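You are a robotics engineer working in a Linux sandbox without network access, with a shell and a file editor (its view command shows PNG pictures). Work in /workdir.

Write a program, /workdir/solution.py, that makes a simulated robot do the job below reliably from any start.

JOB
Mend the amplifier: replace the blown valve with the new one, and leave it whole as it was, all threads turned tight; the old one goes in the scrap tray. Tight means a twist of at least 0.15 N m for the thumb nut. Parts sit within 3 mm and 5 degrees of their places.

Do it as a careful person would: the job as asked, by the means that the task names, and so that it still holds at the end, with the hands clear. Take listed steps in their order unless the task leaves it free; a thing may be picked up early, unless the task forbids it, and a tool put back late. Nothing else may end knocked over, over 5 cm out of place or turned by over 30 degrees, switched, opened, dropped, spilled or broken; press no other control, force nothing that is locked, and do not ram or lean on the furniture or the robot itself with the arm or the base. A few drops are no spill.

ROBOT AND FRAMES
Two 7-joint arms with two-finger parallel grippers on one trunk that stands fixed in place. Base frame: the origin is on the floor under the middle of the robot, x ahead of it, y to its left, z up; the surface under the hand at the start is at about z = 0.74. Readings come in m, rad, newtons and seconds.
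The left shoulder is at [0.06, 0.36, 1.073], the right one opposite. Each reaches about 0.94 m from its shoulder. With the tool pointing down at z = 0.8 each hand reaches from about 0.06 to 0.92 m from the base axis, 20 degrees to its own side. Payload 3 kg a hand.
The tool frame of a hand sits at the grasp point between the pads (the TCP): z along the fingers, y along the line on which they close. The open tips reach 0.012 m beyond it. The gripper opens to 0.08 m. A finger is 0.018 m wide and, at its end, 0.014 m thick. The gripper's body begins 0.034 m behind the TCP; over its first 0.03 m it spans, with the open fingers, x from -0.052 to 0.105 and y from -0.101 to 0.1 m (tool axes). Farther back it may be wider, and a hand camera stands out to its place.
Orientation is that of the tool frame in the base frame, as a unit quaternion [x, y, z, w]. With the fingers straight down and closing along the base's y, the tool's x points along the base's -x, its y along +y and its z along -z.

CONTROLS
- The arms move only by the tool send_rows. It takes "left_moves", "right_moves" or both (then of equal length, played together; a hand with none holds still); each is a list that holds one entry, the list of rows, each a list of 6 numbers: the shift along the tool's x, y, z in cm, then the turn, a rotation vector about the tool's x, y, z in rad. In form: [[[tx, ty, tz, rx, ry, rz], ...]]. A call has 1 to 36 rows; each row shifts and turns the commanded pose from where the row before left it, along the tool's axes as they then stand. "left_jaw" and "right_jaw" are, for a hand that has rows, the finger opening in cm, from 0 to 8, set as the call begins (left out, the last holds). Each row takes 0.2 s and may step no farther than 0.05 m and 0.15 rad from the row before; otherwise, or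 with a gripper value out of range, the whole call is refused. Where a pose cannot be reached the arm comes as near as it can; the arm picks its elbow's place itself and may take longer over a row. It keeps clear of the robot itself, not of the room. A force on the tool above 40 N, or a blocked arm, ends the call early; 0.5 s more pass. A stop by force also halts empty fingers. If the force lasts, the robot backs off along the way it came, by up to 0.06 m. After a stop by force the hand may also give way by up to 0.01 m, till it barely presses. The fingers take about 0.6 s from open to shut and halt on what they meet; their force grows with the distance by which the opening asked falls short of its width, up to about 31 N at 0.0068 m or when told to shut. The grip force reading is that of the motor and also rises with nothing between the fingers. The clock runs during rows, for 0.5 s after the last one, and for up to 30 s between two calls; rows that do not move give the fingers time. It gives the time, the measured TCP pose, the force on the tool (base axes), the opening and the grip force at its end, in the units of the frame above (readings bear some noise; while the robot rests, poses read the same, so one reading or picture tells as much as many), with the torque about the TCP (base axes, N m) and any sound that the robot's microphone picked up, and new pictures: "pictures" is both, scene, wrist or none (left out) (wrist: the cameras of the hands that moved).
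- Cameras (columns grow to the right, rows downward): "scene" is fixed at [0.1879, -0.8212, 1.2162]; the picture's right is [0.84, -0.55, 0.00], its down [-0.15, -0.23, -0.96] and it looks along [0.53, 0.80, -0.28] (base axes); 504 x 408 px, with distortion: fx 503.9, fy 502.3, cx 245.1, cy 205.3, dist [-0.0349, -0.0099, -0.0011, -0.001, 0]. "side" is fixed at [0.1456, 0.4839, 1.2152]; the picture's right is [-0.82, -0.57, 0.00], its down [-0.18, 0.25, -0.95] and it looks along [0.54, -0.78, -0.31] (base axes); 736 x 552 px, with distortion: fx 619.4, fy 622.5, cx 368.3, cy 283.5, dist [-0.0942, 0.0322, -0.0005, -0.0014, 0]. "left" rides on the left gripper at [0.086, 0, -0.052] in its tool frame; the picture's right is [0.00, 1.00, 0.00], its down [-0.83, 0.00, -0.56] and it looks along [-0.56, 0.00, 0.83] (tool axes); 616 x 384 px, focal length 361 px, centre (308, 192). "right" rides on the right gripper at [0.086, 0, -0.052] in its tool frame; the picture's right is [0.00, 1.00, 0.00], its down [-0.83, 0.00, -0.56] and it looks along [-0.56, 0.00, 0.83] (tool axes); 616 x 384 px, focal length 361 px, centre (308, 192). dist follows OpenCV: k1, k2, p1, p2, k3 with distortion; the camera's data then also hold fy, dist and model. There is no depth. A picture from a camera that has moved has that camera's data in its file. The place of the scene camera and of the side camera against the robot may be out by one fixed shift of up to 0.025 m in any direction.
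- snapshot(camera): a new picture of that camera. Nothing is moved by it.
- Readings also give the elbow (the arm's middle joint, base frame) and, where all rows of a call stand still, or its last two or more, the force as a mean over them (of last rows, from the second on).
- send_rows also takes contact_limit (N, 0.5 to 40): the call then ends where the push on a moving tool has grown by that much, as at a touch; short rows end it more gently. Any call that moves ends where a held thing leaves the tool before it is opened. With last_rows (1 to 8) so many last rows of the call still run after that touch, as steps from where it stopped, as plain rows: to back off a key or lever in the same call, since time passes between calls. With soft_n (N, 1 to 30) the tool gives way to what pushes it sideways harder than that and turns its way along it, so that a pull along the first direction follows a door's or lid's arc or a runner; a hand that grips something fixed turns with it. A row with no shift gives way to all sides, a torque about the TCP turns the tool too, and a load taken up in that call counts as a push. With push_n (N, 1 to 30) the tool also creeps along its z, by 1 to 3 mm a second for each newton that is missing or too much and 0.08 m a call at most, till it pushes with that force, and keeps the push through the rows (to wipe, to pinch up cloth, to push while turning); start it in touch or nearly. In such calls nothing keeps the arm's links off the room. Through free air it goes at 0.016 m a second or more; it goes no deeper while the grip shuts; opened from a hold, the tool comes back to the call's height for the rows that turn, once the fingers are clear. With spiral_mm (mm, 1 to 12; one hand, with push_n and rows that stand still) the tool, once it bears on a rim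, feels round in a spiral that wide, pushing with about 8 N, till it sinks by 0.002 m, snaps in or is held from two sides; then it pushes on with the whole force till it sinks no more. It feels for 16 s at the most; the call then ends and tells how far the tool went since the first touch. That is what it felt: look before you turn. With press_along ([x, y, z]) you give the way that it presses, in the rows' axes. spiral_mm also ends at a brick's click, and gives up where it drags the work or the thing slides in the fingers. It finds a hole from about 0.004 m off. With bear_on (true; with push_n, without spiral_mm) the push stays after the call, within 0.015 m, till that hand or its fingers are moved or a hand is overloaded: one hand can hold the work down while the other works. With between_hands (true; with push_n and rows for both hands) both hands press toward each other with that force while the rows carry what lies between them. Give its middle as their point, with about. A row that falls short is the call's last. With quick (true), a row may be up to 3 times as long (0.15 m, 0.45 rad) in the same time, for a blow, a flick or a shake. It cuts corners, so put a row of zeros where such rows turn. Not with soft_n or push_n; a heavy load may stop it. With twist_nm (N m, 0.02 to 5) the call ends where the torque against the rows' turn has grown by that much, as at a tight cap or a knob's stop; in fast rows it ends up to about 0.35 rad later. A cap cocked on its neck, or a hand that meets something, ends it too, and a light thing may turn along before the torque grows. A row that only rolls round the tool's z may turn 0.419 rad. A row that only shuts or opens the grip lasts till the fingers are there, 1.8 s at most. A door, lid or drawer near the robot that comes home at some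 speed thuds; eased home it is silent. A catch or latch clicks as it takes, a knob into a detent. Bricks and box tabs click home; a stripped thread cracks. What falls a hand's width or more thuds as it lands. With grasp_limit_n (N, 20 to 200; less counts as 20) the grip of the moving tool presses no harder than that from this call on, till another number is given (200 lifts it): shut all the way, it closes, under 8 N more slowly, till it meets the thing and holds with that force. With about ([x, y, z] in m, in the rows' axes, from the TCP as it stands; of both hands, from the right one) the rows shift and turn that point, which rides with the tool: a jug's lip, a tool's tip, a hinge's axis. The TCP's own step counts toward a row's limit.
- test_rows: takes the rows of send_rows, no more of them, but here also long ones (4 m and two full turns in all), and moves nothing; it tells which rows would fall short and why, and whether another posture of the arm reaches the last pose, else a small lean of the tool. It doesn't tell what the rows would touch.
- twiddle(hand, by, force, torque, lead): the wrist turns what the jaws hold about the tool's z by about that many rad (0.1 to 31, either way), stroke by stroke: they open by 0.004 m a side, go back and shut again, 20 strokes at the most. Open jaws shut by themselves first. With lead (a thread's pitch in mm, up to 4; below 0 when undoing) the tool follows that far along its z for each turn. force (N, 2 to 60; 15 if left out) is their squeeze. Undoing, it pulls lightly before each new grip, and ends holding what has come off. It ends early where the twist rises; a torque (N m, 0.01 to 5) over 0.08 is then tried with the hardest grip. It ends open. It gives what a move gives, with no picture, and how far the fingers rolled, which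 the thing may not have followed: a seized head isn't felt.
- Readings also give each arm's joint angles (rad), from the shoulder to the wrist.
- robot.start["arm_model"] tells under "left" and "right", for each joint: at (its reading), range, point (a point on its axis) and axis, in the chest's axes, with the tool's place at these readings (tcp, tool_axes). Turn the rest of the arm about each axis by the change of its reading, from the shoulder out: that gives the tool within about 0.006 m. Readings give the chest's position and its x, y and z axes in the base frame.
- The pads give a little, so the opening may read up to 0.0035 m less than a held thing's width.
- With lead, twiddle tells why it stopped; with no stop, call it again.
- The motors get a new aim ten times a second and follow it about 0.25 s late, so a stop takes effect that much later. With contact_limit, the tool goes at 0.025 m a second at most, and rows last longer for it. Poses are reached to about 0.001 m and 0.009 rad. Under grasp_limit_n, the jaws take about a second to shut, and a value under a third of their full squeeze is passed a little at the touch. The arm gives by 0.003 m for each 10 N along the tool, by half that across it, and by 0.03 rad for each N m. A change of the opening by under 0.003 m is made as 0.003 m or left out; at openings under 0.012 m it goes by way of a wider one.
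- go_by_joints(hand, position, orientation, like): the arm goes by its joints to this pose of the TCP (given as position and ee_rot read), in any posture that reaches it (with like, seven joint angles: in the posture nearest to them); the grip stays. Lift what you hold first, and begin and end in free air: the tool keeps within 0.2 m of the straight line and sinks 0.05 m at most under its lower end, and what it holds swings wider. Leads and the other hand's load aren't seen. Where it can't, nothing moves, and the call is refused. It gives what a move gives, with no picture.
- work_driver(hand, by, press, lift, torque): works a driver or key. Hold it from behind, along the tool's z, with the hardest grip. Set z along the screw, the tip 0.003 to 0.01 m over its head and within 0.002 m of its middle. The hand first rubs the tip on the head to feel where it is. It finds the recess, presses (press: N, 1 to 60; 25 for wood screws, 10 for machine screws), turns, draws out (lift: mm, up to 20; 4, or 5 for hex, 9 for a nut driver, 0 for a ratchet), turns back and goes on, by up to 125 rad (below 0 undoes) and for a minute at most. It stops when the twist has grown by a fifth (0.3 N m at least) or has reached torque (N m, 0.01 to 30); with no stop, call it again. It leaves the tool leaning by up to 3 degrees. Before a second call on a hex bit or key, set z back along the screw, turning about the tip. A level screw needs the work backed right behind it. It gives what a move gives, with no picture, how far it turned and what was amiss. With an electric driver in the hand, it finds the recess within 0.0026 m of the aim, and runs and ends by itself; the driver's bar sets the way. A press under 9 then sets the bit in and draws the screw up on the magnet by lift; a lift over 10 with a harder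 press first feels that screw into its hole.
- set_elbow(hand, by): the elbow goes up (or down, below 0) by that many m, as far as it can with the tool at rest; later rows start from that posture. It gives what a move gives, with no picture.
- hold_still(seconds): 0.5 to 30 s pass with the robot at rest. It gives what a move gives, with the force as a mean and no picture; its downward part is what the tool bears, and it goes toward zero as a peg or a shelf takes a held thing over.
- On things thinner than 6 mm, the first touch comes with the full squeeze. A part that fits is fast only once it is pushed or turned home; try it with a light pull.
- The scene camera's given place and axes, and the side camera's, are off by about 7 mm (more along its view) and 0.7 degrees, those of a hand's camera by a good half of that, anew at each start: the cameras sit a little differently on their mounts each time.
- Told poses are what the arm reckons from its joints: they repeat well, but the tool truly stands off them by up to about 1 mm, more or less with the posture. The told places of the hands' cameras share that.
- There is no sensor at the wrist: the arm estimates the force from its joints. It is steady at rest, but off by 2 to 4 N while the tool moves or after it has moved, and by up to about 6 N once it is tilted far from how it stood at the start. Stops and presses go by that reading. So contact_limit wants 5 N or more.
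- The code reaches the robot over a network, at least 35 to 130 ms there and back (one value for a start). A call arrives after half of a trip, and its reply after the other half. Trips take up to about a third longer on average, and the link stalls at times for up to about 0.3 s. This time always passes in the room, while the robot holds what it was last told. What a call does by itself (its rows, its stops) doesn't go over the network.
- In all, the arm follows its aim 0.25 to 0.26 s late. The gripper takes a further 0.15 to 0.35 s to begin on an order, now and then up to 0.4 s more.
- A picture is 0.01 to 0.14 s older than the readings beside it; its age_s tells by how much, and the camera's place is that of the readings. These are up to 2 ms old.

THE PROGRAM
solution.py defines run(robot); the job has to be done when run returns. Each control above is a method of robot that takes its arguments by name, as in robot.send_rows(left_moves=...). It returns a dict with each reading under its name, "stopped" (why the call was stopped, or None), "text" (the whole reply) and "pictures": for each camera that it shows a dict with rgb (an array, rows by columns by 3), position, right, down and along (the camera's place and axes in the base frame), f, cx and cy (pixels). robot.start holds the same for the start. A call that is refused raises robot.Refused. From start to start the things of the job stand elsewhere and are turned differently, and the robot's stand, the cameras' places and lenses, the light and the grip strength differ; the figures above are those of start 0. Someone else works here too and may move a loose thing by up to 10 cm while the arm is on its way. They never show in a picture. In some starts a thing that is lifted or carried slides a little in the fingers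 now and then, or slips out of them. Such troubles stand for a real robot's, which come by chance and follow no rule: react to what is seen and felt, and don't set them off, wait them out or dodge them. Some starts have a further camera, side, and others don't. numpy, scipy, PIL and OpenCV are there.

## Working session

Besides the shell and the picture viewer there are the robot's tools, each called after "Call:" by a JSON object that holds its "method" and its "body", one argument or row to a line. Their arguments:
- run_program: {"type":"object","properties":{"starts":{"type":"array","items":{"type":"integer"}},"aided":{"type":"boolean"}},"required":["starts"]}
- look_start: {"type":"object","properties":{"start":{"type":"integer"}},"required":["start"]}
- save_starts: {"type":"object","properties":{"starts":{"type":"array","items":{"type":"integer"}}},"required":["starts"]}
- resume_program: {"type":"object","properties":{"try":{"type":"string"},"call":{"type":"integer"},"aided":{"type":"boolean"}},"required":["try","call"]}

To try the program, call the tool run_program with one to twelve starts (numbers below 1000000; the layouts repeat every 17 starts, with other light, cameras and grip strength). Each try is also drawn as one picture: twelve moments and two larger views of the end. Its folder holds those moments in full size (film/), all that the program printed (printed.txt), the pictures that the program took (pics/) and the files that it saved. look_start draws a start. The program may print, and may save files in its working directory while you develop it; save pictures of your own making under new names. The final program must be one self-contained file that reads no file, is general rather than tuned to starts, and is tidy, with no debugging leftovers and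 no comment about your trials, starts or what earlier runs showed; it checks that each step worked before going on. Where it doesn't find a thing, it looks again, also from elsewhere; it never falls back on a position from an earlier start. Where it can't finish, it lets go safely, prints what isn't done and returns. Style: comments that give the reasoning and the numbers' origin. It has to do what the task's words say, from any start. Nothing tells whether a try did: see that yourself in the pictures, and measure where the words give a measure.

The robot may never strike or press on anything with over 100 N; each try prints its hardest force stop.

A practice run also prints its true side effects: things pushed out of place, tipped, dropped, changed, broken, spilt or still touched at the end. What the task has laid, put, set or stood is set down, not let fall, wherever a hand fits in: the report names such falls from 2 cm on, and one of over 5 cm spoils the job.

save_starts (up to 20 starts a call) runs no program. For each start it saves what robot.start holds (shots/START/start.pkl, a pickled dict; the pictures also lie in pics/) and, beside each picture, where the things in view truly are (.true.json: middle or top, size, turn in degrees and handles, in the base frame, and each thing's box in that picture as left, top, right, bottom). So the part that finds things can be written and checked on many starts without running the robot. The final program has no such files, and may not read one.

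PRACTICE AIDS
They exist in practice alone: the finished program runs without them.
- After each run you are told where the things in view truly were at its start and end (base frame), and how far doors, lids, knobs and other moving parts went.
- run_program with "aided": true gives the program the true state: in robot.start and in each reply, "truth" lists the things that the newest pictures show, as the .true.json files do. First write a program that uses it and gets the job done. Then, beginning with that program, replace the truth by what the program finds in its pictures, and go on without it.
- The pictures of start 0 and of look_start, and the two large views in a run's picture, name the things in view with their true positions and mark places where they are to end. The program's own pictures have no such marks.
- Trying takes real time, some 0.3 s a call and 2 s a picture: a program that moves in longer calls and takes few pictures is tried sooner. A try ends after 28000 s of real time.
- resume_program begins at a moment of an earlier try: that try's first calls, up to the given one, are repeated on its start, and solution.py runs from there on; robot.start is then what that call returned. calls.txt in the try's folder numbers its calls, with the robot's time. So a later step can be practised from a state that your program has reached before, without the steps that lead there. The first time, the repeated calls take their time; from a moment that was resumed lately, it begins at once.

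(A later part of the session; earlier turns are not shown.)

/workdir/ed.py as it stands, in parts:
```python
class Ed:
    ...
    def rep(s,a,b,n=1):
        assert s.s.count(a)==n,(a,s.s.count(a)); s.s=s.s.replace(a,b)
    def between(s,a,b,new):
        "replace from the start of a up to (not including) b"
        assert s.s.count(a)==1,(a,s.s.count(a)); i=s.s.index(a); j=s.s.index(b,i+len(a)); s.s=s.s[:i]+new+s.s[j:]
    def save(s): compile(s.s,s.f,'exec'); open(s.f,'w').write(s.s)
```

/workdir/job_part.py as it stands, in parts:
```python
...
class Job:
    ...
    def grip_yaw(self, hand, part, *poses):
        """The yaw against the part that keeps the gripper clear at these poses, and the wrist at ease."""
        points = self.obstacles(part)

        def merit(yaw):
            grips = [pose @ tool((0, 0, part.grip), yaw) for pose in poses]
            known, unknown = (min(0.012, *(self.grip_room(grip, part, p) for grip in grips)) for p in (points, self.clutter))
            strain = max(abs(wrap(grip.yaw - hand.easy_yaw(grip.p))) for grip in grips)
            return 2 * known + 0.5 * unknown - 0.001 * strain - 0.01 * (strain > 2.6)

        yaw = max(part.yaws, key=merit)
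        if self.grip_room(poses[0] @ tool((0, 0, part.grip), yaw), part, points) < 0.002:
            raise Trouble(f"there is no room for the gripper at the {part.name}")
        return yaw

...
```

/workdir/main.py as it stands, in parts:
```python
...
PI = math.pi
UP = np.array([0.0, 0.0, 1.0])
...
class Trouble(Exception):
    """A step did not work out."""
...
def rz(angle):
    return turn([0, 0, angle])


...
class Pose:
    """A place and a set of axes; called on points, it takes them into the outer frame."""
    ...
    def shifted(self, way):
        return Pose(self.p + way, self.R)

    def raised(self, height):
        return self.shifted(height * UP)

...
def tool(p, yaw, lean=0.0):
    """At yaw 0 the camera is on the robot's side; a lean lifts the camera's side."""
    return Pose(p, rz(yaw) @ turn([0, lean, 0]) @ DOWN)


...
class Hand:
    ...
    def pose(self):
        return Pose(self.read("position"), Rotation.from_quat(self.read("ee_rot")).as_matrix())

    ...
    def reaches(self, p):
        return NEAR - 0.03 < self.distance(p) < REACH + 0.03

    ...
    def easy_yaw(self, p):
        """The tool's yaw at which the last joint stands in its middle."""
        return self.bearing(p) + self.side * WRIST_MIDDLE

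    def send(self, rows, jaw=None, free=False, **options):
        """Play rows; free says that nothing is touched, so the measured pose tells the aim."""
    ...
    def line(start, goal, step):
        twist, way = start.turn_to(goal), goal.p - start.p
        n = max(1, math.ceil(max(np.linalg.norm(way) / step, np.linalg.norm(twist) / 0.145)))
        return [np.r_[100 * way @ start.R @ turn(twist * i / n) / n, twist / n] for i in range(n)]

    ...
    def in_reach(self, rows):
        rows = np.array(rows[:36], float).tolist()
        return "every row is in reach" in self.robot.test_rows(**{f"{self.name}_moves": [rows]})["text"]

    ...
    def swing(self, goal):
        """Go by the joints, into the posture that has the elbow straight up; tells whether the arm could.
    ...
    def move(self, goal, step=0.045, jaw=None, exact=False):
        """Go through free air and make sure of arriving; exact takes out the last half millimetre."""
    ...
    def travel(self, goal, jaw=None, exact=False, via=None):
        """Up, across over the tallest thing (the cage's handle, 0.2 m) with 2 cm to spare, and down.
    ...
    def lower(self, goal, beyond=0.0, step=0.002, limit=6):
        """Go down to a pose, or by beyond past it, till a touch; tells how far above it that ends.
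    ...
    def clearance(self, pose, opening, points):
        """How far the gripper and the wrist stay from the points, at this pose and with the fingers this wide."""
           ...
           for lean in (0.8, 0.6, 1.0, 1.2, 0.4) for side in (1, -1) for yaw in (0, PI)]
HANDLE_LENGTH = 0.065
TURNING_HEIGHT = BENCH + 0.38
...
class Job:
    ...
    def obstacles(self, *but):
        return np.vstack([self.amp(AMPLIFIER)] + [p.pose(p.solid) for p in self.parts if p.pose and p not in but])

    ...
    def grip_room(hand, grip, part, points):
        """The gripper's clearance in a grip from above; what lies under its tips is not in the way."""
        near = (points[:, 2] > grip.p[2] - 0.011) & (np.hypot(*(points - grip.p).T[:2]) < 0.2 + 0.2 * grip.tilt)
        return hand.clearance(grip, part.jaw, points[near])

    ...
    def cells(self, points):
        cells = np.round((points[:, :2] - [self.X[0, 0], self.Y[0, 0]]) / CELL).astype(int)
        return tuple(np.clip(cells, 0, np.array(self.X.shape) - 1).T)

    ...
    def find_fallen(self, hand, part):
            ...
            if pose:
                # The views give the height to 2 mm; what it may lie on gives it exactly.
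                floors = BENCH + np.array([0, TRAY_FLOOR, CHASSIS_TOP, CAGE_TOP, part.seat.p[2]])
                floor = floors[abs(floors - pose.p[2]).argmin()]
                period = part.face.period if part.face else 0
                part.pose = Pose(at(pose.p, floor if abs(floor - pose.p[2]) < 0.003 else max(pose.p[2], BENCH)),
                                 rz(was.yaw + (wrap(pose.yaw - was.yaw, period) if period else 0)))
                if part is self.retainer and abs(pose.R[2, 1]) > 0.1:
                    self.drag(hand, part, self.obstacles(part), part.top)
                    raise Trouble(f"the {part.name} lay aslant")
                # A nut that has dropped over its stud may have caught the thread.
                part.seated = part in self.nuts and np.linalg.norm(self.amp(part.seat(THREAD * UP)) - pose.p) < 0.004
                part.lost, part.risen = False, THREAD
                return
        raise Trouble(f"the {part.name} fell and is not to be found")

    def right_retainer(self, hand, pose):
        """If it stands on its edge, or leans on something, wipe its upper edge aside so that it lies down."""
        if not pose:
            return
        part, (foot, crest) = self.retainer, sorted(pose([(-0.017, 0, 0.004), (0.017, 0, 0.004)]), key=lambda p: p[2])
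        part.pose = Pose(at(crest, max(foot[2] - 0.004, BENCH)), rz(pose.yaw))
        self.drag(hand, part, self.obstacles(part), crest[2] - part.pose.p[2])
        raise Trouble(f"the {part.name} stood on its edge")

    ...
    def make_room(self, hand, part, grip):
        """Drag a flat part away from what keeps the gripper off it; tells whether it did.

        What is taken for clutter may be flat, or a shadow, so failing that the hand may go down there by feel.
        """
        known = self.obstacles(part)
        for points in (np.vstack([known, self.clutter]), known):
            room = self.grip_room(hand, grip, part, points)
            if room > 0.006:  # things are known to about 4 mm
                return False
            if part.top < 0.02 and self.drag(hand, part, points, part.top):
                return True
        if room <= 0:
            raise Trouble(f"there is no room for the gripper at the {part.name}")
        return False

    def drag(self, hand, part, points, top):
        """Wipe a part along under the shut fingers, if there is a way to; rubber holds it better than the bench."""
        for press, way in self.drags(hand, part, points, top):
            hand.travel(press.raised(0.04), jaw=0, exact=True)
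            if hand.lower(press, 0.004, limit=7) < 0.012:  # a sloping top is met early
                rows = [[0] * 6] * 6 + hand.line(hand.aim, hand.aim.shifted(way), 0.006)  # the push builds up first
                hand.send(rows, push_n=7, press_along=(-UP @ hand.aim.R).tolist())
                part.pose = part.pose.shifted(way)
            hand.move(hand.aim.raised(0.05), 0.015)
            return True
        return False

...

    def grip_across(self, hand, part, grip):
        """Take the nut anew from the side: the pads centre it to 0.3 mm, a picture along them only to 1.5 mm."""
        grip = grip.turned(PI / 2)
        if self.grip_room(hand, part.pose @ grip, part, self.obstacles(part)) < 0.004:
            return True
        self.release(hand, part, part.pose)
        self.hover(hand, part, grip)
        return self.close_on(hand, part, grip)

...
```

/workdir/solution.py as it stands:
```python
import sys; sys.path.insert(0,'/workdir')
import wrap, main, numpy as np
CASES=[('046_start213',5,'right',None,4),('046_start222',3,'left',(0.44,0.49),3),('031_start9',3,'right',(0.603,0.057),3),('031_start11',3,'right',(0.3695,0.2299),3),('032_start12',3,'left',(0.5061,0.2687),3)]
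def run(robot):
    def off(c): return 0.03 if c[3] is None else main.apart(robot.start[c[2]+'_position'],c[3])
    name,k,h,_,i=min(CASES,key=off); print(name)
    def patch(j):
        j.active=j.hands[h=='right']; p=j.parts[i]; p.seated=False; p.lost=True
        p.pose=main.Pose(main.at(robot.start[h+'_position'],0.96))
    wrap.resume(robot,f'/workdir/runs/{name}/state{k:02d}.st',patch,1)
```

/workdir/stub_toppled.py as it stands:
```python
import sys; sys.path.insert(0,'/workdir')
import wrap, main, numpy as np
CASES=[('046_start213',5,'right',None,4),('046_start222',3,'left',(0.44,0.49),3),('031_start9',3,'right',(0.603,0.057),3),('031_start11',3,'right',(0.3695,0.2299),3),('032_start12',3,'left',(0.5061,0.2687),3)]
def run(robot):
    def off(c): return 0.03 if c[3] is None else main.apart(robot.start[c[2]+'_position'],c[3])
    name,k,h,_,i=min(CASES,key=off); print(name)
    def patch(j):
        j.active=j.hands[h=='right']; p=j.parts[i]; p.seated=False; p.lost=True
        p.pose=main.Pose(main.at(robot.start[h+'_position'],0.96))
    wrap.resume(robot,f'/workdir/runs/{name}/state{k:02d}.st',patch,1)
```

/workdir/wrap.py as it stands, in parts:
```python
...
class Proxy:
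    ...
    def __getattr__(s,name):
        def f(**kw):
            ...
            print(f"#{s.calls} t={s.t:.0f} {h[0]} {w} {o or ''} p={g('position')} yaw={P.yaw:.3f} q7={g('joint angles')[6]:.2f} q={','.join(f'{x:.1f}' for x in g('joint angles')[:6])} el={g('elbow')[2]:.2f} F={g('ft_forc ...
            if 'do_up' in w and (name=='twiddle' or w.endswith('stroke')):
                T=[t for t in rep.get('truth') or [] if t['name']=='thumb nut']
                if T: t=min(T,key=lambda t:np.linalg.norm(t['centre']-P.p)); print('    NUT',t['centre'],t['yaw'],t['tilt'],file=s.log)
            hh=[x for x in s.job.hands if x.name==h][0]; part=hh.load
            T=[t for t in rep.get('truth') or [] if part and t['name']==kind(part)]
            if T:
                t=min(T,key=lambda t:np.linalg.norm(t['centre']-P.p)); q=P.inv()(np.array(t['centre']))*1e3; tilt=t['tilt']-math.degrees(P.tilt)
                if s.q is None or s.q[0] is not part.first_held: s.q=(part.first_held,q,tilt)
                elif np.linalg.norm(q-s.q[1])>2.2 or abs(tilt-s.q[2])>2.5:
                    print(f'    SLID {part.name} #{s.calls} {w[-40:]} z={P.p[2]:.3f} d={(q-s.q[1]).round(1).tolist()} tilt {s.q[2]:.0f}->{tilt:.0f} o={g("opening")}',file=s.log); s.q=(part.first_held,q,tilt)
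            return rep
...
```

```bash
cd /workdir && cp main.py main_048.py && python - <<'EOF'
from ed import Ed
e=Ed()
e.rep("HANDLE_LENGTH = 0.065","HANDLE_LENGTH = 0.07")
e.rep("""                    self.drag(hand, part, self.obstacles(part), part.top)
                    raise Trouble(f"the {part.name} lay aslant")""","""                    self.drag_clear(hand, part, self.obstacles(part))
                    raise Trouble(f"the {part.name} lay aslant")""")
e.rep("""        self.drag(hand, part, self.obstacles(part), crest[2] - part.pose.p[2])
        raise Trouble(f"the {part.name} stood on its edge")""","""        points = self.obstacles(part)
        beside = KDTree(points[points[:, 2] > part.pose.p[2] + 0.002, :2])
        ways = sorted((part.pose.R @ (x, 0, 0) for x in (0.03, -0.03)),  # first to the side that has more room
                      key=lambda way: -beside.query((part.pose(part.solid) + way)[:, :2])[0].min())
        if not self.drag(hand, part, crest, ways, points):
            raise Trouble(f"the {part.name} stands on its edge where the fingers do not get at it")
        raise Trouble(f"the {part.name} stood on its edge")""")
e.rep("if part.top < 0.02 and self.drag(hand, part, points, part.top):","if part.top < 0.02 and self.drag_clear(hand, part, points):")
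e.between("    def drag(self, hand, part, points, top):","    def grip_across(self, hand, part, grip):",'''    def drag_clear(self, hand, part, points):
        """Drag a flat part by the shortest free way to where it can be gripped; tells whether there is one."""
        start = part.pose
        beside = KDTree(points[(points[:, 2] > start.p[2] + 0.002) & (points[:, 2] < start.p[2] + part.top + 0.005), :2])
        spine = start(np.outer(np.linspace(-1, 1, 9), (0, part.face.radius - part.width / 2, 0)))[:, :2]

        def suits(way):
            gaps = [beside.query(spine + step)[0].min() - part.width / 2 for step in np.linspace(0, way[:2], 9)]
            end = start.shifted(way)
            if min(gaps) < min(gaps[0] - 0.001, 0.004) or self.inland[self.cells(end.p[None])] < 0.04:
                return False  # it would run into something, or come near the bench's edge
            return hand.reaches(end.p) and any(self.grip_room(hand, end @ g, part, points) > 0.012 for g in part.grips)

        ways = (rz(k * PI / 12) @ (length, 0, 0) for length in (0.045, 0.07, 0.1, 0.15) for k in range(24))
        return self.drag(hand, part, start(part.top * UP), filter(suits, ways), points)

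    @staticmethod
    def drag(hand, part, top, ways, points):
        """Wipe a part along, by the first of the ways that is free for the shut fingers on this point of its top.

        Their rubber holds it better than the bench does.
        """
        points = points[(points[:, 2] > part.pose.p[2] + 0.002) & (np.hypot(*(points - top).T[:2]) < 0.4)]
        # A hand that leans away from a tall thing presses with its tips' lower edge; the leans end
        # where the camera (-0.5) or the plug (0.7) is 1 cm over the bench.
        presses = [tool(top, yaw, lean) @ Pose((0.009 * np.sign(lean) + x, 0, -0.012))
                   for lean in (0, -0.25, 0.35, -0.5, 0.7) for x in (0, -0.005, 0.005)
                   for yaw in hand.easy_yaw(top) + np.array(sorted(range(-10, 11), key=abs)) * PI / 12]
        presses = [press for press in presses if hand.clearance(press, 0, points) > 0.002]
        for way, press in ((way, press) for way in ways for press in presses):
            if all(hand.clearance(press.shifted(share * way), 0, points) > 0.002 for share in (1, 0.75, 0.5, 0.25)):
                hand.travel(press.raised(0.04), jaw=0, exact=True)
                if hand.lower(press, 0.004, limit=7) < 0.012:  # a sloping top is met early
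                    rows = [[0] * 6] * 6 + hand.line(hand.aim, hand.aim.shifted(way), 0.006)  # the push builds up first
                    hand.send(rows, push_n=7, press_along=(-UP @ hand.aim.R).tolist())
                    part.pose = part.pose.shifted(way)
                hand.move(hand.aim.raised(0.05), 0.015)
                return True
        return False

''')
e.save()
EOF
cat ed.py; grep -n "def grip_across" main.py; awk 'length>120{print FILENAME": "FNR}' main.py
sed -i 's/s.q\[0\] is not part.first_held: s.q=(part.first_held,q,tilt)/s.q[0] is not getattr(part,"first_held",part): s.q=(getattr(part,"first_held",part),q,tilt)/; s/s.q=(part.first_held,q,tilt)$/s.q=(getattr(part,"first_held",part),q,tilt)/' wrap.py; sed -n 56,62p wrap.py; ls runs | tail -20
```

```text
class Ed:
    def __init__(s,f='main.py'): s.f=f; s.s=open(f).read()
    def rep(s,a,b,n=1):
        assert s.s.count(a)==n,(a,s.s.count(a)); s.s=s.s.replace(a,b)
    def between(s,a,b,new):
        "replace from the start of a up to (not including) b"
        assert s.s.count(a)==1,(a,s.s.count(a)); i=s.s.index(a); j=s.s.index(b,i+len(a)); s.s=s.s[:i]+new+s.s[j:]
    def save(s): compile(s.s,s.f,'exec'); open(s.f,'w').write(s.s)
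1364:    def grip_across(self, hand, part, grip):
main.py: 1252
main.py: 1327
            if T:
                t=min(T,key=lambda t:np.linalg.norm(t['centre']-P.p)); q=P.inv()(np.array(t['centre']))*1e3; tilt=t['tilt']-math.degrees(P.tilt)
                if s.q is None or s.q[0] is not getattr(part,"first_held",part): s.q=(getattr(part,"first_held",part),q,tilt)
                elif np.linalg.norm(q-s.q[1])>2.2 or abs(tilt-s.q[2])>2.5:
                    print(f'    SLID {part.name} #{s.calls} {w[-40:]} z={P.p[2]:.3f} d={(q-s.q[1]).round(1).tolist()} tilt {s.q[2]:.0f}->{tilt:.0f} o={g("opening")}',file=s.log); s.q=(getattr(part,"first_held",part),q,tilt)
            return rep
        return f
042_start209
042_start210
042_start211
043_start200
044_start201
045_start201
046_start212
046_start213
046_start214
046_start215
046_start216
046_start217
046_start218
046_start219
046_start220
046_start221
046_start222
046_start223
047_start213
048_start222
```

```bash
cd /workdir && python - <<'EOF'
from ed import Ed
e=Ed()
e.rep("""                if hand.swing(way[0]) and hand.in_reach([r for a, b in zip(way, way[1:]) for r in hand.line(a, b, 0.05)]):
""","""                rows = [row for a, b in zip(way, way[1:]) for row in hand.line(a, b, 0.05)]
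                if hand.swing(way[0]) and hand.in_reach(rows):
""")
e.rep("""        beside = KDTree(points[(points[:, 2] > start.p[2] + 0.002) & (points[:, 2] < start.p[2] + part.top + 0.005), :2])
""","""        heights = points[:, 2] - start.p[2]
        beside = KDTree(points[(heights > 0.002) & (heights < part.top + 0.005), :2])
""")
e.save()
EOF
awk 'length>120{print FILENAME": "FNR}' main.py; cp stub_toppled.py solution.py
```

```text
(no output)
```

Call:
{"method": "resume_program", "body": {
  "try": "046_start213",
  "call": 350,
  "aided": true
}}

```text
start 213: the program ran to its end; ended at 653 s after 75 calls; force stops 0; side effects: none; picture: runs/049_start213/film.png
truly, at the start (base frame, m): valve retainer middle [0.756, -0.195, 0.884], turned -90.0 degrees; valve cage middle [0.756, -0.195, 0.864], turned -90.0 degrees; valve middle [0.756, -0.15, 0.837], turned -90.0 degrees; valve middle [0.634, -0.397, 0.794], turned -98.0 degrees; thumb nut middle [0.756, -0.195, 0.895], turned -90.0 degrees; thumb nut middle [0.756, -0.094, 0.922], turned -90.0 degrees; thumb nut middle [0.756, -0.296, 0.922], turned -90.0 degrees; blown valve middle [0.756, -0.24, 0.837], turned -90.0 degrees; scrap top [0.616, -0.069, 0.744], turned -91.0 degrees; valve holder middle [0.634, -0.397, 0.751], turned -98.0 degrees; diffuser block middle [0.641, -0.483, 0.781], turned -96.0 degrees; diffuser block middle [0.565, -0.485, 0.757], turned -90.0 degrees; diffuser block middle [0.717, -0.483, 0.781], turned -91.0 degrees
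truly, at the end (base frame, m): 
046_start213
Trying again: the retainer stood on its edge.
The new valve is in, and the amplifier is closed and tight.
```

Call:
{"method": "resume_program", "body": {
  "try": "046_start222",
  "call": 306,
  "aided": true
}}

```text
start 222: the program ran to its end; ended at 598 s after 82 calls; force stops 0; side effects: none; picture: runs/050_start222/film.png
truly, at the start (base frame, m): valve retainer middle [0.656, 0.005, 0.884], turned -90.0 degrees; valve cage middle [0.656, 0.005, 0.864], turned -90.0 degrees; valve middle [0.656, 0.05, 0.837], turned -90.0 degrees; valve middle [0.544, -0.095, 0.794], turned -90.0 degrees; thumb nut middle [0.656, 0.005, 0.895], turned -90.0 degrees; thumb nut middle [0.656, 0.106, 0.922], turned -90.0 degrees; thumb nut middle [0.656, -0.096, 0.922], turned -90.0 degrees; blown valve middle [0.656, -0.04, 0.837], turned -90.0 degrees; scrap top [0.511, 0.093, 0.744], turned -105.0 degrees; diffuser block middle [0.693, -0.28, 0.793], turned -95.0 degrees; diffuser block middle [0.617, -0.283, 0.781], turned -91.0 degrees; diffuser block middle [0.541, -0.283, 0.781], turned -96.0 degrees; diffuser block middle [0.538, -0.36, 0.769], turned -87.0 degrees; diffuser block middle [0.769, -0.28, 0.793], turned -92.0 degrees; diffuser block middle [0.465, -0.285, 0.757], turned -90.0 degrees
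truly, at the end (base frame, m): valve retainer middle [0.656, 0.005, 0.884], turned -90.0 degrees; valve cage middle [0.439, 0.489, 0.814], turned -90.0 degrees; valve middle [0.656, 0.05, 0.837], turned -90.0 degrees; valve middle [0.544, -0.095, 0.794], turned -90.0 degrees; thumb nut middle [0.656, 0.005, 0.895], turned -90.0 degrees; thumb nut middle [0.7, 0.29, 0.747], turned 59.0 degrees; thumb nut middle [0.586, 0.363, 0.747], turned 72.0 degrees; blown valve middle [0.656, -0.04, 0.837], turned -90.0 degrees; scrap top [0.511, 0.093, 0.744], turned -105.0 degrees; diffuser block middle [0.465, -0.51, 0.757], turned -85.0 degrees
046_start222
Trying again: the cage lay on its side.
The new valve is in, and the amplifier is closed and tight.
```

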